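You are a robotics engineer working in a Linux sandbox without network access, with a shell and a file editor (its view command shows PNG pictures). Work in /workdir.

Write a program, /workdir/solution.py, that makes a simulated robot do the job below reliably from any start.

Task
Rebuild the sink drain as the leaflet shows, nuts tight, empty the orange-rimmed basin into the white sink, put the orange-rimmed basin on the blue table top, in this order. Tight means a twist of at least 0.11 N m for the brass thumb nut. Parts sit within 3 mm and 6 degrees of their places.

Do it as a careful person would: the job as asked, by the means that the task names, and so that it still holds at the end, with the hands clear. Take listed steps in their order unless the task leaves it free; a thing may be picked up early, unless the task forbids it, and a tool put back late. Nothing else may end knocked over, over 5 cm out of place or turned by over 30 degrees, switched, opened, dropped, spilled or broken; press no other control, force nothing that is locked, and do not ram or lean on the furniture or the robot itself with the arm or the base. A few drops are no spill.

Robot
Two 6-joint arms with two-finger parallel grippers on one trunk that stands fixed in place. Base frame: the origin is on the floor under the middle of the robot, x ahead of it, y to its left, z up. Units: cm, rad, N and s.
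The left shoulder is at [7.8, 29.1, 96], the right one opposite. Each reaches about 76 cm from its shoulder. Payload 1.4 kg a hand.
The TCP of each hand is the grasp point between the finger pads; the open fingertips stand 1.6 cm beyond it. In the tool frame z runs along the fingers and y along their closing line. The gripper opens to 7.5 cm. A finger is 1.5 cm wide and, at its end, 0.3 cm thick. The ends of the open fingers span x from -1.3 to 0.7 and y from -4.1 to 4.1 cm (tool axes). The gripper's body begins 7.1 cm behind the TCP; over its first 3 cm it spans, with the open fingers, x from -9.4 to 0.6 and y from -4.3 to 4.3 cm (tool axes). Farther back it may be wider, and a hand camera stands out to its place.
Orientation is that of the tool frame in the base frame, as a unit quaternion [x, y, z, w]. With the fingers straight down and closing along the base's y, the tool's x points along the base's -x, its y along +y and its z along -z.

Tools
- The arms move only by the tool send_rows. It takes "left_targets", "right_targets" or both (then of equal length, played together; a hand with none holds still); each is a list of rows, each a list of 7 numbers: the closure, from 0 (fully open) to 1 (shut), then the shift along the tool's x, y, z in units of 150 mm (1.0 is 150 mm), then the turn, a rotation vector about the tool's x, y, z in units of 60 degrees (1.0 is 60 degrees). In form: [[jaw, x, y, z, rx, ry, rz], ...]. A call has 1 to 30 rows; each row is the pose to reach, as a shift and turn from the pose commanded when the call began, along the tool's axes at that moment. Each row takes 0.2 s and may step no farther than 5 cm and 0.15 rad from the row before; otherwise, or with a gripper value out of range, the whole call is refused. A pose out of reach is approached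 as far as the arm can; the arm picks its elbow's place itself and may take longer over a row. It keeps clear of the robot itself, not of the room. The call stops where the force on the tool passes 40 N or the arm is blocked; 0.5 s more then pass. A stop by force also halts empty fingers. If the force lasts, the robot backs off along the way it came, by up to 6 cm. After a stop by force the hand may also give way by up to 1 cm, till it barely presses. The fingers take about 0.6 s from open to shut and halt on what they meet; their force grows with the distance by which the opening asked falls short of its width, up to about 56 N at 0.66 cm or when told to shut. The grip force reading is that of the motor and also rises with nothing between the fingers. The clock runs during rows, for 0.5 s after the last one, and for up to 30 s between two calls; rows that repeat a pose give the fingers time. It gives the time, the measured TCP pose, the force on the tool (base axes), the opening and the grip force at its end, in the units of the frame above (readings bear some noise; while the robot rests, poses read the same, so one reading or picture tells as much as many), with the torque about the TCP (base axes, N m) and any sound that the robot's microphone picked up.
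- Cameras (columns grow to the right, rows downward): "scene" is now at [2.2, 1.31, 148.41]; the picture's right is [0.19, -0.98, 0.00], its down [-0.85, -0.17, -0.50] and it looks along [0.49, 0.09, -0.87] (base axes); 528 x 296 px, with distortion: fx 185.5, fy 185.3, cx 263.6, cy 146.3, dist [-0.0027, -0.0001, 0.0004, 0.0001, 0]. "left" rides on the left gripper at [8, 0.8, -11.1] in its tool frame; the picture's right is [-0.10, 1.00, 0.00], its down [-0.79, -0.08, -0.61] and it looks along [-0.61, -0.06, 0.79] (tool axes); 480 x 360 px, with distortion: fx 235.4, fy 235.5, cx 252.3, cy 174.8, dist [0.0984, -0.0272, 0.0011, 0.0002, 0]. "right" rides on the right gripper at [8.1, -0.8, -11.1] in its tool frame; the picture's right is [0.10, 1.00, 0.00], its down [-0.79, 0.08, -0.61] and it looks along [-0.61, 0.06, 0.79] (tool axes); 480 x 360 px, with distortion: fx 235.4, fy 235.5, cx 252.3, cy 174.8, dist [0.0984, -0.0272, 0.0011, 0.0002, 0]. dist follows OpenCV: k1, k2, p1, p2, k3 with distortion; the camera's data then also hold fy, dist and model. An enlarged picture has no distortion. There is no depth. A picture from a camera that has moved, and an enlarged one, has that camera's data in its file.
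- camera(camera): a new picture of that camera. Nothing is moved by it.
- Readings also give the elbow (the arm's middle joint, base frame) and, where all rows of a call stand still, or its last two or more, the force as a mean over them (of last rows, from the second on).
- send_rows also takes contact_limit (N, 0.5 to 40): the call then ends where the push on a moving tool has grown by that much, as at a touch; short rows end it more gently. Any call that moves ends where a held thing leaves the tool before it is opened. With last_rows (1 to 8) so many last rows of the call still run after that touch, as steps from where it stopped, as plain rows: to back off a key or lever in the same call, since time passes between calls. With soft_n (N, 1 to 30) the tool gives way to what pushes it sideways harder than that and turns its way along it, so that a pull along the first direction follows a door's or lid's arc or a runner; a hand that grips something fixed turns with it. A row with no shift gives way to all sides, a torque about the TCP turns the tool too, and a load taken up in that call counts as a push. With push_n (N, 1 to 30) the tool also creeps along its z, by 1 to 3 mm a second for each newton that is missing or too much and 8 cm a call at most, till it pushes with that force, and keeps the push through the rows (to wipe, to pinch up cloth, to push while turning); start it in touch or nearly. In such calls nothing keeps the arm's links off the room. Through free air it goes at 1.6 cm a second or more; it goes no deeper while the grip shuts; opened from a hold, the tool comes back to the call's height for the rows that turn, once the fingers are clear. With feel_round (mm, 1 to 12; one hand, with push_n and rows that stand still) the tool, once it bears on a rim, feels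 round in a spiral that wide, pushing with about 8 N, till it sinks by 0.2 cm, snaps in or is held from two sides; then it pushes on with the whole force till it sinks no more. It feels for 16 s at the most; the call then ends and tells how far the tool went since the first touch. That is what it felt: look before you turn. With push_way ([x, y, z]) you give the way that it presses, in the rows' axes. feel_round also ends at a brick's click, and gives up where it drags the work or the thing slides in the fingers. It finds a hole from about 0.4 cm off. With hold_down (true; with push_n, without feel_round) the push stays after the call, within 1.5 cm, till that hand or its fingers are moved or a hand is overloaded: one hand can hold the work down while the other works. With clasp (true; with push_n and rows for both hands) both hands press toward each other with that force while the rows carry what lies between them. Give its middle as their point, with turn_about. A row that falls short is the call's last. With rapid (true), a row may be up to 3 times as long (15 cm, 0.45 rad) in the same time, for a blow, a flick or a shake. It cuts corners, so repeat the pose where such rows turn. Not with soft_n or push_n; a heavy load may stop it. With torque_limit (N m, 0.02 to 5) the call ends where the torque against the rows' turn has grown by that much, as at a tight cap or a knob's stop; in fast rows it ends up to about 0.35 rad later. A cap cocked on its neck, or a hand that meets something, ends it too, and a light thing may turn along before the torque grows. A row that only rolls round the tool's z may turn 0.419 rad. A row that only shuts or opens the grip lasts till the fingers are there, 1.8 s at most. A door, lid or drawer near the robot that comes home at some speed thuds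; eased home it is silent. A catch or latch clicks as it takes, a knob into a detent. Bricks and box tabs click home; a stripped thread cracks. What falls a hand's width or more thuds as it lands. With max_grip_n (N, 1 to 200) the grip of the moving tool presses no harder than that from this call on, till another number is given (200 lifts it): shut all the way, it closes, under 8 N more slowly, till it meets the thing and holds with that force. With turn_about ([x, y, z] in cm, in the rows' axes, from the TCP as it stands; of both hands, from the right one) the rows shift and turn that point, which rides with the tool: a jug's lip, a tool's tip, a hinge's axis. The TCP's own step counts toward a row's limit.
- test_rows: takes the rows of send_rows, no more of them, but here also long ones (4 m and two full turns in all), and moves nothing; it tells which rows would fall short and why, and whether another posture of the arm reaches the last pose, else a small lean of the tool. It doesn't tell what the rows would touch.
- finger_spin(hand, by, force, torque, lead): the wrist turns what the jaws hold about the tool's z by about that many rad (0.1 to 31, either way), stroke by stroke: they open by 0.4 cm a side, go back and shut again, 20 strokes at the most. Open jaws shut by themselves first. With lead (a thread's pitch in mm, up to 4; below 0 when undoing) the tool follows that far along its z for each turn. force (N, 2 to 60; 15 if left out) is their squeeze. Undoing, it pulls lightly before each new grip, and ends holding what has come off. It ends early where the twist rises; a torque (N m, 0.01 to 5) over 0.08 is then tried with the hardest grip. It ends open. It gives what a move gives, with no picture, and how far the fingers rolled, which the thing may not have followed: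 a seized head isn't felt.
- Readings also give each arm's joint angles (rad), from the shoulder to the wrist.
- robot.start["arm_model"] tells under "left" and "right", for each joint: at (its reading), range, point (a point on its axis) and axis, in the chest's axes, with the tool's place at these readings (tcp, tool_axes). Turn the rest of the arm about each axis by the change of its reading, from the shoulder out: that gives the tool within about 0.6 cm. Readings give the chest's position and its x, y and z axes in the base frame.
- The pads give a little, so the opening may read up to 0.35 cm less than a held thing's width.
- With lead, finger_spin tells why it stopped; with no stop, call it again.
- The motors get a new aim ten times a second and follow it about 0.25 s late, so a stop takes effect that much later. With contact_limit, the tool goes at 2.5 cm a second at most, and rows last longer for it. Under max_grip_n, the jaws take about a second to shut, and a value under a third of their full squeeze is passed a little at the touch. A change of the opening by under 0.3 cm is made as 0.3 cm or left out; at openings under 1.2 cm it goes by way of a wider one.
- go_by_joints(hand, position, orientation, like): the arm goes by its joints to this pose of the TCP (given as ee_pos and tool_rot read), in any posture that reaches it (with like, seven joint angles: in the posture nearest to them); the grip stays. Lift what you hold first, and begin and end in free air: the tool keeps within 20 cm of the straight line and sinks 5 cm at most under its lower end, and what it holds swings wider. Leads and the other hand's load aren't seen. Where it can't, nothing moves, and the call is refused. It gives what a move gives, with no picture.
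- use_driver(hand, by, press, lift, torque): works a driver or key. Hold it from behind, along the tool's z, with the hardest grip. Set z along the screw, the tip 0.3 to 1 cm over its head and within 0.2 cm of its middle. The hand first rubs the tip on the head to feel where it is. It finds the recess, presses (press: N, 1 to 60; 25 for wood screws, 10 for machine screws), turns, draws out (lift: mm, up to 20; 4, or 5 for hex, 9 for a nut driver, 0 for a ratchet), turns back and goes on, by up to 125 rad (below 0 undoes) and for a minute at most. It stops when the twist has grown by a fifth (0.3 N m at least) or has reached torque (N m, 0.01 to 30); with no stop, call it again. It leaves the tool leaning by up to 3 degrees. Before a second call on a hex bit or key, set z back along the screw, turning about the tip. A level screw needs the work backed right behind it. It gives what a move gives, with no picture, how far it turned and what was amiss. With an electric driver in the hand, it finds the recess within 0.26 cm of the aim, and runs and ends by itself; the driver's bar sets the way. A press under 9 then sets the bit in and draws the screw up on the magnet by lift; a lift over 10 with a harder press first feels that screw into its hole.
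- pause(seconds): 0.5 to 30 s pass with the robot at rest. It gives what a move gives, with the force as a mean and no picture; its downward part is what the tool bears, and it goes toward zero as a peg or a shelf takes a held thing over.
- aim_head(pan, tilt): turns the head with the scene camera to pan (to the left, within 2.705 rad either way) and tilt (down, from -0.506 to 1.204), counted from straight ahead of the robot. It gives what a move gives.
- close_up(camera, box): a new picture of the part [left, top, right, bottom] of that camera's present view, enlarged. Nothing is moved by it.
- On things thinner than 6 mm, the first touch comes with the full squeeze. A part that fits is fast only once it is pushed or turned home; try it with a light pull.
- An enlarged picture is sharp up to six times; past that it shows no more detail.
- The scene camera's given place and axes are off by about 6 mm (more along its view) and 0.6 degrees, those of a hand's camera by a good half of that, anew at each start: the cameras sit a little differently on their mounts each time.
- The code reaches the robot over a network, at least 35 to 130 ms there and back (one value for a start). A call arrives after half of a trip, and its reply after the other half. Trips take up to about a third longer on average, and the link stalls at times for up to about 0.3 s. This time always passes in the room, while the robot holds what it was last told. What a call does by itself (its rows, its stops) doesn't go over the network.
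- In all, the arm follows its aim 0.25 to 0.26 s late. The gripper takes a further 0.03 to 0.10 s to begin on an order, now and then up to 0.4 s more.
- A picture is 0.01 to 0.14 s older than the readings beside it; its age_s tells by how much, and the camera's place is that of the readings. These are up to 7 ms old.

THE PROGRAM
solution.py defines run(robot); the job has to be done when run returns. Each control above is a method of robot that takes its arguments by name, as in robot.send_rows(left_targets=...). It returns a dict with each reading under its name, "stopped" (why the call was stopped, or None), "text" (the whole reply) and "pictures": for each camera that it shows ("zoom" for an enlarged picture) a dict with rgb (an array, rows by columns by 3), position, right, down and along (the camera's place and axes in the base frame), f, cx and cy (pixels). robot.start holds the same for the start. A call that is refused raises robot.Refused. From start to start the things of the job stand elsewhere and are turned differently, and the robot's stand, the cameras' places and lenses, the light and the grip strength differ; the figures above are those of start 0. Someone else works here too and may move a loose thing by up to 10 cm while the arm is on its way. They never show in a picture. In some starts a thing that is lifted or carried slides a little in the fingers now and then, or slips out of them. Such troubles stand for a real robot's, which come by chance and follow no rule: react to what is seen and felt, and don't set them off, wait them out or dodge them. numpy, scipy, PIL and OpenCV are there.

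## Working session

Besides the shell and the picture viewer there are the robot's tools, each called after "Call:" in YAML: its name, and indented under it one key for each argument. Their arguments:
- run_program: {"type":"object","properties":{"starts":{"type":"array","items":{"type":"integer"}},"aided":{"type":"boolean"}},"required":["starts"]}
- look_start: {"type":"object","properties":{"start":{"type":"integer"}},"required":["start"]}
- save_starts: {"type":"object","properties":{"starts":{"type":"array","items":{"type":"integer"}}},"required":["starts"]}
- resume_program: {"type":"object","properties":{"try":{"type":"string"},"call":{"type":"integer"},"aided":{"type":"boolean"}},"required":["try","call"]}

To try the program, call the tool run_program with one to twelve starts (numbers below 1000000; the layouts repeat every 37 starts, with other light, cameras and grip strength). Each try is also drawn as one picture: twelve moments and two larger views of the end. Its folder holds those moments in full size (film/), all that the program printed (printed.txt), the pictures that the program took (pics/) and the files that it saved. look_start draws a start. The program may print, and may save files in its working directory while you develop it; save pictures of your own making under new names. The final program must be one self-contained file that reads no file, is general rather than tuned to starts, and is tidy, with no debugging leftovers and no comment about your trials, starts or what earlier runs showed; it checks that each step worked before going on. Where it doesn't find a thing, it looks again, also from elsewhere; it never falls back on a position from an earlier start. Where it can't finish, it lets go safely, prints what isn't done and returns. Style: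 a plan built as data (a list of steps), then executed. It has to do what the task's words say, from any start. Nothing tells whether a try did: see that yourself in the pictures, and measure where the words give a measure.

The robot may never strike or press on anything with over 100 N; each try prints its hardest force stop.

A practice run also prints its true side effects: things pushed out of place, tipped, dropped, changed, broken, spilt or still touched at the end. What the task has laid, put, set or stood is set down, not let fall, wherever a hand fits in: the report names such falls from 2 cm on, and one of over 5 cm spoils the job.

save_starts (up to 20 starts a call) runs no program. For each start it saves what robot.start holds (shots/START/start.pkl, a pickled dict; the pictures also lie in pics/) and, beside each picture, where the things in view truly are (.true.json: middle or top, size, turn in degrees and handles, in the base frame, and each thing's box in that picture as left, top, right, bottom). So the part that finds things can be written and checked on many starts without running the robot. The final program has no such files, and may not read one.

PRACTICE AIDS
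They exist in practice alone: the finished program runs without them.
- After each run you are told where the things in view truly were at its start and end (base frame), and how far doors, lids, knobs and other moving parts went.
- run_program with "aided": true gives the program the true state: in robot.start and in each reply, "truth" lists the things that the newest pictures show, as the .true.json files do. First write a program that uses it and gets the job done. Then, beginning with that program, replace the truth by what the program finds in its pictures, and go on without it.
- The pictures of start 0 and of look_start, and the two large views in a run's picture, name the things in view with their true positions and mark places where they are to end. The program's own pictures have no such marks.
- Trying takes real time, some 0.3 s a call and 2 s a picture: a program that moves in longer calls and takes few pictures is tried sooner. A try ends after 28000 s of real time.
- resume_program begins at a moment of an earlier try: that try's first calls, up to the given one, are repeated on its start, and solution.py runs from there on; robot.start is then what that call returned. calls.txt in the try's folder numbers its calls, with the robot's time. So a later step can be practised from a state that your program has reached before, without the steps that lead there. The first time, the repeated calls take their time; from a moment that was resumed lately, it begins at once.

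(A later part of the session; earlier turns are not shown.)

Call:
run_program:
  starts: [106,107,108,123,124,125,126,127]
  aided: true

```text
start 106: the program ran to its end; ended at 1063 s after 511 calls; force stops 0; side effects: none; picture: runs/064_start106/film.png
truly, at the start (base frame, cm): teal trap cup middle [49.5, 34.0, 76.0], turned 175.0 degrees; orange float ball middle [32.7, 15.2, 75.1], turned -28.0 degrees; black seal ring middle [51.3, 24.4, 74.4], turned -7.0 degrees; blue dip funnel middle [62.3, 15.2, 75.7], turned -62.0 degrees; yellow hair sieve middle [40.7, 16.9, 74.7], turned 90.0 degrees; cream drain grate middle [66.5, 26.3, 75.1], turned 73.0 degrees; brass thumb nut middle [50.3, 12.4, 74.7], turned -115.0 degrees; brass thumb nut middle [31.5, 41.8, 74.7], turned 171.0 degrees; orange-rimmed basin middle [53.9, -46.9, 79.8], turned -27.0 degrees; blue table top top [62.9, -10.0, 74.0], turned -90.0 degrees; grey ball rest middle [35.9, 23.0, 74.2], turned -90.0 degrees
truly, at the end (base frame, cm): teal trap cup middle [51.7, -10.1, 61.3], turned 150.0 degrees; orange float ball middle [51.9, -10.1, 60.8], turned -15.0 degrees; black seal ring middle [51.8, -10.1, 64.5], turned -5.0 degrees; yellow hair sieve middle [51.9, -9.9, 65.5], turned 71.0 degrees; cream drain grate middle [51.8, -9.9, 67.5], turned 89.0 degrees; brass thumb nut middle [51.9, -6.1, 67.5], turned -176.0 degrees; brass thumb nut middle [51.9, -13.9, 67.5], turned 57.0 degrees; orange-rimmed basin middle [53.6, -47.8, 79.8], turned -32.0 degrees; blue table top top [62.9, -10.0, 74.0], turned -90.0 degrees; grey ball rest middle [35.9, 23.0, 74.2], turned -90.0 degrees
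[511 1063s p101] DONE

start 107: the program ran to its end; ended at 1064 s after 521 calls; force stops 0; side effects: none; picture: runs/064_start107/film.png
truly, at the start (base frame, cm): teal trap cup middle [18.8, 19.0, 76.0], turned -146.0 degrees; orange float ball middle [41.0, 25.7, 75.1], turned -98.0 degrees; black seal ring middle [25.6, 45.1, 74.4], turned -106.0 degrees; blue dip funnel middle [50.4, 13.6, 75.7], turned -108.0 degrees; yellow hair sieve middle [45.6, 32.4, 74.7], turned -56.0 degrees; cream drain grate middle [32.6, 31.5, 75.1], turned 98.0 degrees; brass thumb nut middle [33.7, 17.8, 74.7], turned 90.0 degrees; brass thumb nut middle [20.7, 34.1, 74.7], turned 143.0 degrees; orange-rimmed basin middle [45.5, -45.0, 79.8], turned 86.0 degrees; blue table top top [47.9, -5.0, 74.0], turned -90.0 degrees; grey ball rest middle [20.9, 28.0, 74.2], turned -90.0 degrees
truly, at the end (base frame, cm): orange float ball middle [36.8, -5.0, 60.8], turned 179.0 degrees; black seal ring middle [36.9, -5.2, 64.5], turned 102.0 degrees; blue dip funnel middle [36.8, -5.1, 64.0], turned -136.0 degrees; yellow hair sieve middle [36.9, -5.1, 65.5], turned -107.0 degrees; cream drain grate middle [36.9, -5.1, 67.5], turned 92.0 degrees; brass thumb nut middle [36.9, -1.1, 67.5], turned 23.0 degrees; brass thumb nut middle [36.9, -8.9, 67.5], turned 163.0 degrees; orange-rimmed basin middle [45.4, -45.9, 79.8], turned 82.0 degrees; blue table top top [47.9, -5.0, 74.0], turned -90.0 degrees; grey ball rest middle [20.9, 28.0, 74.2], turned -90.0 degrees
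truly, parts that move: long wall tap lever turns from 0 (shut) to 80 (open) degrees: 0 at the start, 0 to 0 on the way, 0 at the end
Going at it again, as the cup needs another grip.
[521 1064s p106] DONE

start 108: the program ran to its end; ended at 1145 s after 579 calls; force stops 0; side effects: none; picture: runs/064_start108/film.png
truly, at the start (base frame, cm): teal trap cup middle [40.2, 32.5, 76.0], turned -18.0 degrees; orange float ball middle [49.0, 18.2, 75.1], turned 153.0 degrees; black seal ring middle [31.9, 45.8, 74.4], turned 179.0 degrees; blue dip funnel middle [54.6, 24.7, 75.7], turned -98.0 degrees; yellow hair sieve middle [24.4, 25.6, 74.7], turned -79.0 degrees; cream drain grate middle [51.0, 42.9, 75.1], turned 163.0 degrees; brass thumb nut middle [41.1, 22.6, 74.7], turned 119.0 degrees; brass thumb nut middle [34.4, 20.2, 74.7], turned -101.0 degrees; orange-rimmed basin middle [42.7, -39.7, 79.8], turned 158.0 degrees; blue table top top [52.9, 0.0, 74.0], turned -90.0 degrees; grey ball rest middle [25.9, 33.0, 74.2], turned -90.0 degrees
truly, at the end (base frame, cm): teal trap cup middle [41.9, 0.1, 61.3], turned -34.0 degrees; orange float ball middle [41.8, 0.1, 60.8], turned -131.0 degrees; black seal ring middle [42.0, -0.2, 64.5], turned 98.0 degrees; blue dip funnel middle [41.9, -0.1, 64.0], turned -131.0 degrees; yellow hair sieve middle [41.9, -0.1, 65.5], turned -26.0 degrees; cream drain grate middle [41.9, -0.1, 67.5], turned 92.0 degrees; brass thumb nut middle [41.9, -3.9, 67.5], turned 72.0 degrees; brass thumb nut middle [41.9, 3.9, 67.5], turned -165.0 degrees; orange-rimmed basin middle [42.4, -39.9, 79.8], turned 157.0 degrees; blue table top top [52.9, 0.0, 74.0], turned -90.0 degrees; grey ball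 rest middle [25.9, 33.0, 74.2], turned -90.0 degrees
truly, parts that move: long wall tap lever turns from 0 (shut) to 80 (open) degrees: 0 at the start, 0 to 0 on the way, 0 at the end
[579 1144s p107] DONE

start 123: the program ran to its end; ended at 1065 s after 557 calls; force stops 0; side effects: none; picture: runs/064_start123/film.png
truly, at the start (base frame, cm): teal trap cup middle [57.8, 35.9, 76.0], turned 39.0 degrees; orange float ball middle [28.5, 23.5, 75.1], turned -21.0 degrees; black seal ring middle [35.1, 31.4, 74.4], turned -156.0 degrees; blue dip funnel middle [46.5, 37.9, 75.7], turned -77.0 degrees; yellow hair sieve middle [45.9, 29.3, 74.7], turned 115.0 degrees; cream drain grate middle [52.1, 50.9, 75.1], turned 93.0 degrees; brass thumb nut middle [33.7, 52.6, 74.7], turned -61.0 degrees; brass thumb nut middle [34.3, 48.8, 74.7], turned -92.0 degrees; orange-rimmed basin middle [50.9, -34.2, 79.8], turned -34.0 degrees; blue table top top [62.9, 5.0, 74.0], turned -90.0 degrees; grey ball rest middle [35.9, 38.0, 74.2], turned -90.0 degrees
truly, at the end (base frame, cm): teal trap cup middle [51.9, 5.0, 61.3], turned 16.0 degrees; orange float ball middle [51.9, 5.1, 60.8], turned 39.0 degrees; black seal ring middle [51.9, 5.1, 64.5], turned 138.0 degrees; blue dip funnel middle [52.0, 5.1, 64.0], turned 162.0 degrees; yellow hair sieve middle [52.0, 4.9, 65.5], turned -138.0 degrees; cream drain grate middle [51.9, 5.1, 67.5], turned 89.0 degrees; brass thumb nut middle [51.9, 1.1, 67.5], turned -141.0 degrees; brass thumb nut middle [51.9, 8.9, 67.5], turned 110.0 degrees; orange-rimmed basin middle [50.8, -34.4, 79.8], turned -35.0 degrees; blue table top top [62.9, 5.0, 74.0], turned -90.0 degrees; grey ball rest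 middle [35.9, 38.0, 74.2], turned -90.0 degrees
[557 1065s p105] DONE

start 124: the program ran to its end; ended at 1076 s after 563 calls; force stops 0; side effects: none; picture: runs/064_start124/film.png
truly, at the start (base frame, cm): teal trap cup middle [52.0, 47.1, 76.0], turned -30.0 degrees; orange float ball middle [36.5, 46.5, 75.1], turned -5.0 degrees; black seal ring middle [33.4, 29.6, 74.4], turned 50.0 degrees; blue dip funnel middle [48.5, 24.7, 75.7], turned 64.0 degrees; yellow hair sieve middle [28.7, 49.1, 74.7], turned -45.0 degrees; cream drain grate middle [46.1, 36.5, 75.1], turned -79.0 degrees; brass thumb nut middle [43.2, 54.4, 74.7], turned -49.0 degrees; brass thumb nut middle [36.5, 37.6, 74.7], turned -12.0 degrees; orange-rimmed basin middle [46.2, -32.8, 79.8], turned -13.0 degrees; blue table top top [57.9, 5.0, 74.0], turned -90.0 degrees; grey ball rest middle [30.9, 38.0, 74.2], turned -90.0 degrees
truly, at the end (base frame, cm): teal trap cup middle [46.9, 5.0, 61.3], turned -30.0 degrees; orange float ball middle [46.8, 4.9, 60.8], turned -23.0 degrees; black seal ring middle [46.8, 4.9, 64.5], turned -14.0 degrees; blue dip funnel middle [46.8, 4.8, 64.0], turned -5.0 degrees; yellow hair sieve middle [46.9, 4.9, 65.5], turned -138.0 degrees; cream drain grate middle [46.9, 5.1, 67.5], turned -91.0 degrees; brass thumb nut middle [46.9, 1.1, 67.5], turned -141.0 degrees; brass thumb nut middle [46.9, 8.9, 67.5], turned -73.0 degrees; orange-rimmed basin middle [46.0, -33.0, 79.8], turned -14.0 degrees; blue table top top [57.9, 5.0, 74.0], turned -90.0 degrees; grey ball rest middle [30.9, 38.0, 74.2], turned -90.0 degrees
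Going at it again, as the left hand was stopped.
[563 1076s p103] DONE

start 125: the program ran to its end; ended at 1103 s after 543 calls; force stops 0; side effects: none; picture: runs/064_start125/film.png
truly, at the start (base frame, cm): teal trap cup middle [42.6, 25.5, 76.0], turned -172.0 degrees; orange float ball middle [57.8, 50.6, 75.1], turned 179.0 degrees; black seal ring middle [28.1, 26.0, 74.4], turned -123.0 degrees; blue dip funnel middle [50.8, 24.5, 75.7], turned -5.0 degrees; yellow hair sieve middle [30.7, 50.3, 74.7], turned -159.0 degrees; cream drain grate middle [41.9, 36.2, 75.1], turned -23.0 degrees; brass thumb nut middle [35.1, 25.4, 74.7], turned 61.0 degrees; brass thumb nut middle [42.0, 52.8, 74.7], turned -114.0 degrees; orange-rimmed basin middle [53.6, -36.3, 79.8], turned 169.0 degrees; blue table top top [57.9, 0.0, 74.0], turned -90.0 degrees; grey ball rest middle [30.9, 33.0, 74.2], turned -90.0 degrees
truly, at the end (base frame, cm): teal trap cup middle [46.8, -0.1, 61.3], turned 179.0 degrees; orange float ball middle [47.0, 0.1, 60.8], turned 123.0 degrees; black seal ring middle [47.0, -0.1, 64.5], turned 112.0 degrees; blue dip funnel middle [46.9, 0.0, 64.0], turned 24.0 degrees; yellow hair sieve middle [47.0, 0.0, 65.5], turned 125.0 degrees; cream drain grate middle [46.9, 0.1, 67.5], turned -90.0 degrees; brass thumb nut middle [46.9, 3.9, 67.5], turned 20.0 degrees; brass thumb nut middle [46.9, -3.9, 67.5], turned 144.0 degrees; orange-rimmed basin middle [53.6, -36.4, 79.8], turned 168.0 degrees; blue table top top [57.9, 0.0, 74.0], turned -90.0 degrees; grey ball rest middle [30.9, 33.0, 74.2], turned -90.0 degrees
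Going at it again, as the ring does not stand where it was seen.
Going at it again, as the funnel is not seen in the fingers.
Going at it again, as the funnel is not seen in the fingers.
Going at it again, as the funnel needs another grip.
[543 1102s p114] DONE

start 126: the program ran to its end; ended at 1176 s after 605 calls; force stops 0; side effects: none; picture: runs/064_start126/film.png
truly, at the start (base frame, cm): teal trap cup middle [48.3, 17.0, 76.0], turned -161.0 degrees; orange float ball middle [29.2, 20.1, 75.1], turned -126.0 degrees; black seal ring middle [35.9, 27.4, 74.4], turned -65.0 degrees; blue dip funnel middle [57.2, 25.3, 75.7], turned 80.0 degrees; yellow hair sieve middle [48.2, 30.7, 74.7], turned 141.0 degrees; cream drain grate middle [30.6, 39.7, 75.1], turned -116.0 degrees; brass thumb nut middle [47.6, 23.7, 74.7], turned -132.0 degrees; brass thumb nut middle [42.2, 13.6, 74.7], turned 81.0 degrees; orange-rimmed basin middle [41.6, -46.2, 79.8], turned -156.0 degrees; blue table top top [52.9, -5.0, 74.0], turned -90.0 degrees; grey ball rest middle [25.9, 28.0, 74.2], turned -90.0 degrees
truly, at the end (base frame, cm): teal trap cup middle [41.9, -5.1, 61.3], turned -152.0 degrees; orange float ball middle [41.8, -5.1, 60.8], turned 177.0 degrees; black seal ring middle [41.8, -5.1, 64.5], turned -81.0 degrees; cream drain grate middle [41.8, -5.0, 67.5], turned 91.0 degrees; brass thumb nut middle [41.9, -8.9, 67.5], turned -157.0 degrees; brass thumb nut middle [41.9, -1.1, 67.5], turned 85.0 degrees; orange-rimmed basin middle [41.1, -46.8, 79.8], turned -159.0 degrees; blue table top top [52.9, -5.0, 74.0], turned -90.0 degrees; grey ball rest middle [25.9, 28.0, 74.2], turned -90.0 degrees
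truly, parts that move: long wall tap lever turns from 0 (shut) to 80 (open) degrees: 0 at the start, 0 to 0 on the way, 0 at the end
Going at it again, as the ring is not seated.
Going at it again, as the nut slipped out of the fingers.
[605 1176s p121] DONE

start 127: the program ran to its end; ended at 1263 s after 660 calls; force stops 0; side effects: none; picture: runs/064_start127/film.png
truly, at the start (base frame, cm): teal trap cup middle [45.8, 27.8, 76.0], turned 49.0 degrees; orange float ball middle [65.7, 15.1, 75.1], turned 166.0 degrees; black seal ring middle [43.2, 17.7, 74.4], turned -112.0 degrees; blue dip funnel middle [51.7, 12.4, 75.7], turned -91.0 degrees; yellow hair sieve middle [43.5, 38.7, 74.7], turned 4.0 degrees; cream drain grate middle [56.6, 23.1, 75.1], turned 5.0 degrees; brass thumb nut middle [31.8, 8.4, 74.7], turned 138.0 degrees; brass thumb nut middle [58.3, 32.9, 74.7], turned -6.0 degrees; orange-rimmed basin middle [52.6, -47.2, 79.8], turned -164.0 degrees; blue table top top [62.9, -10.0, 74.0], turned -90.0 degrees; grey ball rest middle [35.9, 23.0, 74.2], turned -90.0 degrees
truly, at the end (base frame, cm): teal trap cup middle [51.8, -10.1, 61.3], turned 33.0 degrees; orange float ball middle [51.9, -10.1, 60.8], turned 121.0 degrees; black seal ring middle [51.9, -9.9, 64.5], turned -118.0 degrees; cream drain grate middle [52.0, -10.1, 67.5], turned -90.0 degrees; brass thumb nut middle [51.9, -6.1, 67.5], turned 52.0 degrees; brass thumb nut middle [51.9, -13.9, 67.5], turned -65.0 degrees; orange-rimmed basin middle [52.6, -47.4, 79.8], turned -164.0 degrees; blue table top top [62.9, -10.0, 74.0], turned -90.0 degrees; grey ball rest middle [35.9, 23.0, 74.2], turned -90.0 degrees
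truly, parts that move: long wall tap lever turns from 0 (shut) to 80 (open) degrees: 0 at the start, 0 to 0 on the way, 0 at the end
Going at it again, as the ring slipped out of the fingers.
Going at it again, as the ring was not found.
[660 1262s p128] DONE
```

```bash
cd /workdir; echo == 124; grep -v "fit#" runs/064_start124/lines.txt | grep -B7 -A6 TROUBLE | cut -c1-250; echo == 126; grep -v "fit#" runs/064_start126/lines.txt | grep -B7 -A8 "TROUBLE the ring" | cut -c1-250
```

```text
== 124
[123 181s p25] creep l tip [46.58  5.02 66.18] miss [ 0.02  0.64 -0.03] F [ 3. -2.  3.] gap 2.10 held [47.27  4.62 63.09] ax[-11.2   6.3] cup[46.6  5.1 65.1] y-69.0 t13
[124 182s p25] creep l tip [46.69  5.12 65.93] miss [-0.09  0.56 -0.18] F [ 5. -2.  2.] gap 2.10 held [47.39  4.7  62.85] ax[-11.3   6.7] cup[46.7  5.1 64.8] y-70.0 t13
[125 183s p25] creep l tip [46.66  5.05 65.63] miss [-0.06  0.65 -0.24] F [ 4. -3.  4.] gap 2.10 held [47.36  4.61 62.55] ax[-11.4   7.1] cup[46.7  5.1 64.6] y-70.0 t14
[125 183s p25] > lower_to L f -4.68 -7.10
[126 184s p25] creep l tip [46.81  5.16 65.27] miss [-0.24  0.55 -0.88] F [ 1. -1.  8.] gap 2.10 held [47.53  4.71 62.19] ax[-11.7   7.4] cup[46.8  5.1 64.2] y-70.0 t14
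[126 184s p25] < lower_to = -4.81  cup[46.8  5.1 64.2] y-70.0 t14
[128 187s p25]   >> send_rows stopped in row 2 (left hand): the arm was blocked (hand on something outside); the commanded pose is now the measured one
[128 187s p25] TROUBLE the left hand was stopped cup[47.   4.9 65.5] y-70.0 t16
[128 187s p25] > let_go  R 96.40
[128 187s p25] < let_go = None  cup[47.   4.9 65.5] y-70.0 t16
[128 187s p25] > lower_in  L [0. 0. 0.] 0.45 -7.20
[130 192s p25] creep l tip [46.69  5.67 72.46] miss [ 0.9  -0.23  0.48] F [-2.  2.  0.] gap 2.13 held [46.66  5.72 69.27] ax[ 1.9 -0.6] cup[46.1  5.7 71.2] y-24.0 t2
[131 193s p25] creep l tip [46.87  5.51 72.05] miss [ 0.62 -0.25  0.29] F [ 0. -0.  0.] gap 2.13 held [46.83  5.57 68.86] ax[ 2.1 -0.7] cup[46.3  5.5 70.7] y-24.0 t2
[132 193s p26] sight_held True p26 moved [ 0.17 -0.03  0.04] held [46.71  5.48 68.77] ax[ 1.8 -0.6] yaw 5.2 cup[46.3  5.5 70.7] y-24.0 t2
== 126
[200 299s p45] < lower_to = None  ring[41.9 -5.1 64.5] y-116.0 t1
[200 299s p45] < lower_in = None  ring[41.9 -5.1 64.5] y-116.0 t1
[200 299s p45] > let_go  L 73.00
[201 301s p45] set_gap l 1.60 -> 1.63 0N ring[42.  -4.8 64.8] y-100.0 t8
[202 303s p45] < let_go = None  ring[42.  -4.8 64.8] y-100.0 t8
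[203 303s p46] < sight_drain  L p46 [41.96 -4.61 67.  ] = [42.09 -4.63 67.05]  ring[42.  -4.8 64.8] y-100.0 t8
[203 303s p46] < sight_in_drain  L ring [0. 0. 0.] = P[0.25 0.02 0.22] t0.11  ring[42.  -4.8 64.8] y-100.0 t8
[203 303s p46] TROUBLE the ring is not seated ring[42.  -4.8 64.8] y-100.0 t8
[203 303s p46] > let_go  L 75.00
[204 304s p46] < let_go = None  ring[42.  -4.8 64.8] y-100.0 t8
[204 304s p46] > let_go  R 96.40
[204 304s p46] < let_go = None  ring[42.  -4.8 64.8] y-100.0 t8
[207 311s p48] survey grate[30.3 39.7] sieve[47.8 30.9] funnel[56.9 25.7] nut[42.1 13.9] nut[47.4 24. ] basin [ 41.77 -45.33  74.  ] ring[42.  -4.8 64.8] y-100.0 t8
[211 322s p49] < sight_drain  R p49 [41.96 -4.61 67.  ] = [41.9  -4.59 67.01]  ring[42.  -4.8 64.8] y-100.0 t8
[211 322s p49] < sight_in_drain  R ring [0. 0. 0.] = P[-0.23 -0.09  1.01] t0.21  ring[42.  -4.8 64.8] y-100.0 t8
[214 326s p50] < sight_drain  R p50 [41.96 -4.61 67.  ] = [41.86 -4.46 67.02]  ring[42.  -4.8 64.8] y-100.0 t8
```

```bash
cd /workdir; echo == 127; awk '/===== put in the seal ring/,/===== put in the dip/' runs/064_start127/lines.txt | grep -v "creep" | cut -c1-230 | head -60; echo == 125;  awk '/===== put in the dip funnel/,/===== put in the hair/' runs/064_start125/lines.txt | grep "best_hand\|fit#.*funnel\|TROUBLE" | cut -c1-200 | head -24
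```

```text
== 127
[221 317s p42] ===== put in the seal ring
      fit#54 p43 basin at [ 52.06 -47.55  75.34] d [-0.68  0.75  1.34] tilt [-0.3  0.6] sup 0.93 seen 1.00 err 0.00
      fit#55 p43 basin at [ 52.02 -47.5   75.39] d [-0.05  0.05  0.05] tilt [-0.3  0.6] sup 0.92 seen 1.00 err 0.00
[225 325s p44] survey grate[57.6 22.6] sieve[44.4 38.4] funnel[52.7 11.9] ring[44.  17.2] nut[32.4  7.9] nut[59.4 32.5] basin [ 52.02 -47.5   74.  ] ring[43.2 17.7 74.4] y-112.0 t0
[225 325s p44] > take  ring 3 [ 52.63 -10.86  67.  ]
[225 325s p44] < best_hand  ring P[44.   17.19 74.  ] t0.00 [ 52.63 -10.86  67.  ] = (R (0.29 0.89 0.60))  ring[43.2 17.7 74.4] y-112.0 t0
      fit#56 p45 ring at [44.01 17.12 74.54] d [-0.37 -0.59  0.54] tilt [-0.3 -1.2] sup 0.87 seen 1.00 err 0.00
[228 339s p45] < sight_part  R ring P[44.   17.19 74.  ] t0.00 1.00 = P[44.01 17.12 74.54] t0.02  ring[43.2 17.7 74.4] y-112.0 t0
      fit#57 p46 ring at [43.93 17.18 74.65] d [-0.08  0.06  0.1 ] tilt [-0.  -0.6] sup 0.60 seen 0.95 err 0.00
[232 342s p46] < sight_part  R ring P[44.01 17.12 74.54] t0.02 0.30 = P[43.93 17.18 74.65] t0.01  ring[43.2 17.7 74.4] y-112.0 t0
[236 345s p46] set_gap r 4.30 -> 3.76 0N ring[43.4 17.7 74.5] y-113.0 t3
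      fit#58 p47 ring at [43.72 16.69 75.61] d [-0.05  0.03  0.11] tilt [ 0.8 -2.4] sup 0.54 seen 0.78 err 0.00
      fit#59 p47 ring at [43.76 16.75 75.59] d [-0.01  0.08  0.09] tilt [-0.4 -4.2] sup 0.54 seen 0.78 err 0.00
[238 347s p47] sight_held True p47 moved [-0.05  0.05 -0.1 ] held [43.74 16.67 75.58] ax[ 0.8 -2.2] yaw -0.3 ring[42.9 17.3 75.3] y-113.0 t2
[238 347s p47] < take = R  ring[42.9 17.3 75.3] y-113.0 t2
[238 347s p47] > lower_in  R [0. 0. 0.] 0.19 -2.65
      fit#60 p48 ring at [ 52.82 -11.46  69.23] d [-0.01 -0.01 -0.02] tilt [-0.4 -0.3] sup 0.53 seen 0.79 err 0.00
      fit#61 p48 ring at [ 52.82 -11.46  69.23] d [-0.01 -0.01 -0.02] tilt [-0.5 -0.2] sup 0.57 seen 0.79 err 0.00
[242 353s p48] sight_held True p48 moved [ 0.02 -0.    0.01] held [ 52.89 -11.48  69.23] ax[-0.4 -0.2] yaw -40.1 ring[ 52.2 -10.8  69.4] y-153.0 t0
      fit#62 p48 flange at [ 52.53 -10.69  66.98] d [-0.1   0.17 -0.02] tilt [-0.2 -0.1] sup 0.95 seen 0.68 err 0.00
[242 353s p48] < sight_drain  R p48 [ 52.63 -10.86  67.  ] = [ 52.53 -10.69  66.98]  ring[ 52.2 -10.8  69.4] y-153.0 t0
      fit#63 p49 ring at [ 52.46 -10.84  68.11] d [ 0.04  0.   -0.04] tilt [-0.7 -0.2] sup 0.65 seen 0.79 err 0.00
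      fit#64 p49 ring at [ 52.48 -10.84  68.1 ] d [ 0.06  0.01 -0.05] tilt [-0.9 -0.3] sup 0.57 seen 0.79 err 0.00
[245 355s p49] sight_held True p49 moved [-0.01 -0.    0.06] held [ 52.53 -10.9   68.1 ] ax[-0.6 -0.1] yaw -40.1 ring[ 51.8 -10.2  68.3] y-153.0 t1
      fit#65 p49 flange at [ 52.52 -10.64  66.99] d [-0.01  0.06  0.01] tilt [-0.2 -0.1] sup 0.95 seen 0.67 err 0.00
[245 355s p49] < sight_drain  R p49 [ 52.53 -10.69  66.98] = [ 52.52 -10.64  66.99]  ring[ 51.8 -10.2  68.3] y-153.0 t1
[246 356s p49] > lower_to R f 0.90 -2.65
[250 360s p49] TROUBLE the ring slipped out of the fingers ring[ 51.7 -10.3  65. ] y-153.0 t21
[250 360s p49] > let_go  L 96.40
[250 360s p49] < let_go = None  ring[ 51.7 -10.3  65. ] y-153.0 t21
[250 360s p49] > let_go  R 68.34
[251 361s p49] set_gap r 1.60 -> 1.60 0N ring[ 51.7 -10.3  65. ] y-153.0 t21
[252 362s p49] < let_go = None  ring[ 51.7 -10.3  65. ] y-153.0 t21
      fit#66 p50 basin at [ 52.06 -47.55  75.34] d [-0.68  0.75  1.34] tilt [-0.3  0.6] sup 0.93 seen 1.00 err 0.00
      fit#67 p50 basin at [ 52.02 -47.5   75.38] d [-0.05  0.04  0.05] tilt [-0.3  0.6] sup 0.93 seen 1.00 err 0.00
[256 370s p51] survey grate[57.6 22.6] sieve[44.4 38.4] funnel[52.7 11.9] nut[32.4  7.9] nut[59.4 32.5] basin [ 52.02 -47.5   74.  ] ring[ 51.7 -10.3  65. ] y-153.0 t21
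      fit#68 p52 flange at [ 52.59 -10.76  67.03] d [-0.04  0.11  0.03] tilt [ 0.1 -0. ] sup 0.97 seen 0.87 err 0.00
[260 380s p52] < sight_drain  R p52 [ 52.63 -10.86  67.  ] = [ 52.59 -10.76  67.03]  ring[ 51.7 -10.3  65. ] y-153.0 t21
      fit#69 p52 ring at [ 52.52 -11.19  63.99] d [-0.06 -0.43 -0.19] tilt [0.4 1.6] sup 0.26 seen 0.51 err 0.00
      fit#70 p52 ring at [ 52.16 -11.35  65.17] d [-0.42 -0.6   0.38] tilt [ 6.7 15.5] sup 0.58 seen 0.74 err 0.00
      fit#71 p52 ring at [ 52.06 -11.6   65.24] d [-0.53 -0.84 -0.67] tilt [ 4.2 10.8] sup 0.55 seen 0.52 err 0.00
      fit#72 p52 ring at [ 52.18 -10.87  66.74] d [-0.4  -0.12 -0.3 ] tilt [ 2.1 -1.9] sup 0.29 seen 0.93 err 0.00
      fit#73 p52 ring at [57.9  -6.97 67.  ] d [0. 0. 0.] tilt [0. 0.] sup 0.00 seen 0.00 err 0.00
[260 380s p52] < sight_in_drain  R ring [0. 0. 0.] = None  ring[ 51.7 -10.3  65. ] y-153.0 t21
      fit#74 p53 flange at [ 52.49 -10.68  67.03] d [-0.14  0.18  0.03] tilt [-0.   0.1] sup 0.96 seen 0.87 err 0.00
[263 384s p53] < sight_drain  R p53 [ 52.63 -10.86  67.  ] = [ 52.49 -10.68  67.03]  ring[ 51.7 -10.3  65. ] y-153.0 t21
      fit#75 p53 ring at [ 52.34 -11.23  64.3 ] d [-0.15 -0.55  0.12] tilt [-1.3  5. ] sup 0.33 seen 0.56 err 0.00
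      fit#76 p53 ring at [ 52.18 -11.13  65.05] d [-0.31 -0.45  0.27] tilt [ 7.8 16.8] sup 0.57 seen 0.75 err 0.00
      fit#77 p53 ring at [ 51.82 -11.17  65.36] d [-0.67 -0.49 -0.55] tilt [ 4.6 14.5] sup 0.59 seen 0.63 err 0.00
      fit#78 p53 ring at [ 52.09 -10.59  66.5 ] d [-0.4   0.09 -0.53] tilt [ 4.  -1.7] sup 0.39 seen 0.98 err 0.00
      fit#79 p53 ring at [ 56.46 -15.86  67.  ] d [0. 0. 0.] tilt [0. 0.] sup 0.00 seen 0.00 err 0.00
[263 384s p53] < sight_in_drain  R ring [0. 0. 0.] = None  ring[ 51.7 -10.3  65. ] y-153.0 t21
[279 421s p58] TROUBLE the ring was not found ring[ 51.7 -10.3  65. ] y-153.0 t21
[279 421s p58] > let_go  L 83.37
[280 424s p58] < let_go = None  ring[ 51.7 -10.3  65. ] y-153.0 t21
[280 424s p58] > let_go  R 96.40
[280 424s p58] < let_go = None  ring[ 51.7 -10.3  65. ] y-153.0 t21
      fit#80 p59 basin at [ 52.05 -47.54  75.35] d [-0.69  0.77  1.35] tilt [-0.3  0.6] sup 0.94 seen 1.00 err 0.00
      fit#81 p59 basin at [ 52.02 -47.5   75.39] d [-0.03  0.04  0.04] tilt [-0.3  0.5] sup 0.94 seen 1.00 err 0.00
[283 430s p60] survey grate[57.6 22.6] sieve[44.4 38.4] funnel[52.7 11.9] nut[32.4  7.9] nut[59.4 32.5] basin [ 52.02 -47.5   74.  ] ring[ 51.7 -10.3  65. ] y-153.0 t21
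== 125
[189 297s p49] < best_hand  funnel P[50.39 24.95 74.  ] t0.00 [46.33  0.53 67.  ] = (L (0.50 -0.31 0.70))  funnel[50.8 24.5 75.7] y-5.0 t0
      fit#69 p50 funnel at [50.01 25.17 74.08] d [-0.29  0.17  0.08] tilt [-0.2 -0.2] sup 0.92 seen 1.00 err 0.00
      fit#70 p51 funnel at [49.97 25.11 74.12] d [-0.04 -0.06  0.04] tilt [-0.1 -0.3] sup 0.68 seen 1.00 err 0.00
      fit#71 p52 funnel at [49.76 25.12 75.36] d [ 0.06 -0.05 -0.07] tilt [ 1.9 -0.7] sup 0.46 seen 0.93 err 0.00
      fit#72 p52 funnel at [49.79 25.1  75.35] d [ 0.09 -0.08 -0.09] tilt [ 1.9 -0.7] sup 0.43 seen 0.94 err 0.00
      fit#73 p53 funnel at [46.46  1.22 69.03] d [ 0.    0.04 -0.03] tilt [ 0.2 -0. ] sup 0.36 seen 0.94 err 0.00
      fit#74 p53 funnel at [46.32  1.44 68.69] d [-0.13  0.26 -0.38] tilt [ 8.2 -7.8] sup 0.35 seen 0.96 err 0.00
      fit#76 p54 funnel at [46.47  0.72 68.16] d [ 0.02  0.03 -0.04] tilt [0.1 0.1] sup 0.34 seen 0.94 err 0.00
      fit#77 p54 funnel at [46.72  0.4  67.34] d [ 0.27 -0.29 -0.86] tilt [-0.6  0.4] sup 0.38 seen 1.00 err 0.00
[208 321s p54] TROUBLE the funnel is not seen in the fingers funnel[46.9  0.2 69.4] y-35.0 t1
      fit#79 p55 funnel at [46.76  0.98 68.95] d [-0.02  0.04 -0.06] tilt [0.3 0. ] sup 0.26 seen 0.91 err 0.00
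      fit#80 p55 funnel at [46.49  0.97 68.45] d [-0.3   0.03 -0.57] tilt [6.7 4. ] sup 0.34 seen 0.97 err 0.00
      fit#82 p56 funnel at [46.53  0.7  68.08] d [-0.03  0.05 -0.07] tilt [0.5 0. ] sup 0.25 seen 0.92 err 0.00
      fit#83 p56 funnel at [46.61  0.55 67.91] d [ 0.04 -0.1  -0.24] tilt [12.5  9.5] sup 0.37 seen 0.96 err 0.00
[216 332s p56] TROUBLE the funnel is not seen in the fingers funnel[47.  -0.1 69.5] y57.0 t1
[216 332s p56] < best_hand  funnel P[36.23  0.53 67.  ] t0.00 [46.33  0.53 67.  ] = (R (0.49 0.79 0.00))  funnel[47.  -0.1 69.5] y57.0 t1
[216 332s p56] < best_hand  funnel P[37.58 -4.52 67.  ] t0.00 [46.33  0.53 67.  ] = (R (0.49 0.68 0.00))  funnel[47.  -0.1 69.5] y57.0 t1
[216 332s p56] < best_hand  funnel P[41.28  9.27 67.  ] t0.00 [46.33  0.53 67.  ] = (R (0.54 1.44 0.30))  funnel[47.  -0.1 69.5] y57.0 t1
[216 332s p56] < best_hand  funnel P[41.28 -8.22 67.  ] t0.00 [46.33  0.53 67.  ] = (R (0.54 1.15 0.00))  funnel[47.  -0.1 69.5] y57.0 t1
[216 332s p56] < best_hand  funnel P[46.33 10.63 67.  ] t0.00 [46.33  0.53 67.  ] = (R (0.65 1.39 0.50))  funnel[47.  -0.1 69.5] y57.0 t1
[216 332s p56] < best_hand  funnel P[46.33 -9.57 67.  ] t0.00 [46.33  0.53 67.  ] = (L (0.98 -1.38 0.45))  funnel[47.  -0.1 69.5] y57.0 t1
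[216 332s p56] < best_hand  funnel P[50.59  9.68 67.  ] t0.00 [46.33  0.53 67.  ] = (R (0.70 1.13 0.55))  funnel[47.  -0.1 69.5] y57.0 t1
      fit#85 p57 funnel at [37.91 -4.   69.17] d [-0.02 -0.03 -0.02] tilt [-0.1 -0.1] sup 0.43 seen 0.94 err 0.00
      fit#86 p57 funnel at [37.88 -3.74 69.24] d [-0.06  0.23  0.05] tilt [ 0.1 -0.4] sup 0.46 seen 0.94 err 0.00
```

```bash
cd /workdir; grep -h "best_hand  funnel" runs/06[034]*/lines.txt runs/05[59]*/lines.txt | grep " 74\.  \] t" | sed 's/.*best_hand  //' | cut -c1-90; sed -n 1,60p dev/th.py
```

```text
funnel P[50.39 42.28 74.  ] t0.00 [41.1  -4.19 67.  ] = (L (0.49 0.27 0.30))  funnel[51.  
funnel P[61.4  17.73 74.  ] t0.00 [52.47 -8.54 67.  ] = (L (0.67 -0.22 0.55))  funnel[60.8
funnel P[36.91 13.55 74.  ] t0.00 [51.85 -5.24 67.  ] = (R (0.53 0.95 0.40))  funnel[36.6 
funnel P[43.68 31.41 74.  ] t0.00 [41.02  0.9  67.  ] = (L (0.49 0.04 0.00))  funnel[44.3 
funnel P[59.8  13.78 74.  ] t0.00 [51.28 -4.91 67.  ] = (L (0.56 -0.29 0.45))  funnel[59.9
funnel P[58.87 13.84 74.  ] t0.00 [50.87 -5.11 67.  ] = (L (0.55 -0.30 0.45))  funnel[59.9
funnel P[68.44 19.42 74.  ] t0.00 [51.74 -4.62 67.  ] = (L (1.07 -0.17 0.70))  funnel[68.3
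funnel P[52.53 14.01 74.  ] t0.00 [41.26 -5.51 67.  ] = (L (0.49 -0.33 0.30))  funnel[52.9
funnel P[63.16 30.8  74.  ] t0.00 [52.55  4.61 67.  ] = (L (0.56 0.01 0.45))  funnel[62.  
funnel P[52.63 23.73 74.  ] t0.00 [41.47 -1.2  67.  ] = (L (0.49 -0.13 0.30))  funnel[52.5
funnel P[58.78 37.81 74.  ] t0.00 [51.89  0.91 67.  ] = (L (0.52 0.15 0.35))  funnel[58.6 
funnel P[62.29 19.39 74.  ] t0.00 [50.41 -6.04 67.  ] = (L (0.63 -0.19 0.50))  funnel[63.9
funnel P[58.68 30.28 74.  ] t0.00 [52.31 -5.31 67.  ] = (L (0.55 0.01 0.45))  funnel[57.3 
funnel P[48.71 56.74 74.  ] t0.00 [42.21  4.61 67.  ] = (L (0.50 0.36 0.70))  funnel[48.1 
funnel P[50.53 39.8  74.  ] t0.00 [42.01 -5.13 67.  ] = (L (0.49 0.22 0.30))  funnel[50.  
funnel P[28.84 29.2  74.  ] t0.00 [47.88  5.2  67.  ] = (L (0.65 0.97 0.30))  funnel[27.9 
funnel P[62.62 14.49 74.  ] t0.00 [ 52.09 -10.92  67.  ] = (L (0.75 -0.27 0.55))  funnel[6
funnel P[51.39 14.13 74.  ] t0.00 [37.9  -4.55 67.  ] = (L (0.49 -0.34 0.30))  funnel[50.4
funnel P[55.39 24.67 74.  ] t0.00 [42.54 -0.08 67.  ] = (L (0.49 -0.11 0.30))  funnel[54.6
funnel P[45.48 37.35 74.  ] t0.00 [50.71  4.59 67.  ] = (L (0.50 -0.02 0.00))  funnel[46.5
funnel P[49.11 24.65 74.  ] t0.00 [47.17  4.85 67.  ] = (L (0.50 -0.32 0.00))  funnel[48.5
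funnel P[50.39 24.95 74.  ] t0.00 [46.33  0.53 67.  ] = (L (0.50 -0.31 0.70))  funnel[50.8
funnel P[56.94 25.69 74.  ] t0.00 [41.96 -4.61 67.  ] = (L (0.49 -0.08 0.30))  funnel[57.2
funnel P[52.68 11.88 74.  ] t0.00 [ 52.63 -10.86  67.  ] = (L (0.74 -0.37 0.55))  funnel[5
funnel P[44.33 27.5  74.  ] t0.00 [50.76 -9.96 67.  ] = (L (0.68 -0.07 0.55))  funnel[45.1
funnel P[60.22  8.43 74.  ] t0.00 [ 47.1  -10.07  67.  ] = (L (0.67 -0.38 0.55))  funnel[6
funnel P[40.89 27.07 74.  ] t0.00 [42.47  0.19 67.  ] = (L (0.49 -0.08 0.00))  funnel[40.1
funnel P[49.24 18.36 74.  ] t0.00 [47.34 -4.15 67.  ] = (L (0.49 -0.26 0.00))  funnel[48.6
funnel P[53.66 19.15 74.  ] t0.00 [41.96  0.22 67.  ] = (L (0.55 0.18 0.30))  funnel[53.6 
funnel P[45.02 23.57 74.  ] t0.00 [ 36.68 -10.83  67.  ] = (L (0.49 -0.16 0.30))  funnel[4
funnel P[53.61 30.41 74.  ] t0.00 [42.7   5.45 67.  ] = (L (0.55 0.61 0.30))  funnel[52.5 
funnel P[27.46 15.84 74.  ] t0.00 [ 41.3  -10.51  67.  ] = (R (0.50 1.13 0.30)) (1.4s) fun
funnel P[60.67 13.32 74.  ] t0.00 [52.64 -5.41 67.  ] = (L (0.55 -0.30 0.45))  funnel[59.9
funnel P[48.7  56.52 74.  ] t0.00 [42.24  4.32 67.  ] = (L (0.50 0.36 0.70))  funnel[48.1 
funnel P[60.98 14.93 74.  ] t0.00 [52.65 -3.81 67.  ] = (L (0.56 -0.27 0.45))  funnel[59.9
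funnel P[49.69 22.81 74.  ] t0.00 [36.59 -4.65 67.  ] = (L (0.49 -0.16 0.30))  funnel[49.8
funnel P[59.91 35.94 74.  ] t0.00 [53.19 -0.74 67.  ] = (L (0.52 0.11 0.35))  funnel[58.6 
funnel P[59.06 13.99 74.  ] t0.00 [51.01 -4.79 67.  ] = (L (0.55 -0.29 0.45))  funnel[59.9
funnel P[59.29 36.18 74.  ] t0.00 [52.5  -0.83 67.  ] = (L (0.52 0.12 0.35))  funnel[58.6 
funnel P[60.05 14.03 74.  ] t0.00 [51.74 -4.62 67.  ] = (L (0.55 -0.29 0.45))  funnel[59.9
from ana import *
import prog
def thaw(x, link, memo):
    if isinstance(x, tuple):
        if x[0] == '@link': return link
        if x[0] == '@ref': return memo[x[1]]
        if x[0] == '@tuple': return tuple(thaw(v, link, memo) for v in x[1])
        o = memo[x[1]] = object.__new__(getattr(prog,x[2])); o.__dict__.update({k: thaw(v, link, memo) for k, v in x[3].items()}); return o
    if isinstance(x, dict): return {k: thaw(v, link, memo) for k, v in x.items()}
    if isinstance(x, list): return [thaw(v, link, memo) for v in x]
    return x
class L:
    def picture(s,*a): return s.pic
def site_at(R,name):
    c=R.check[name]; l=L(); l.first=c['first']; l.last=c['last']; return thaw(c['site'],l,{})
def truth_at(R,i):
    return {t['name'].split()[-1]:t for t in R.calls[i][2].get('truth',[])}
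```

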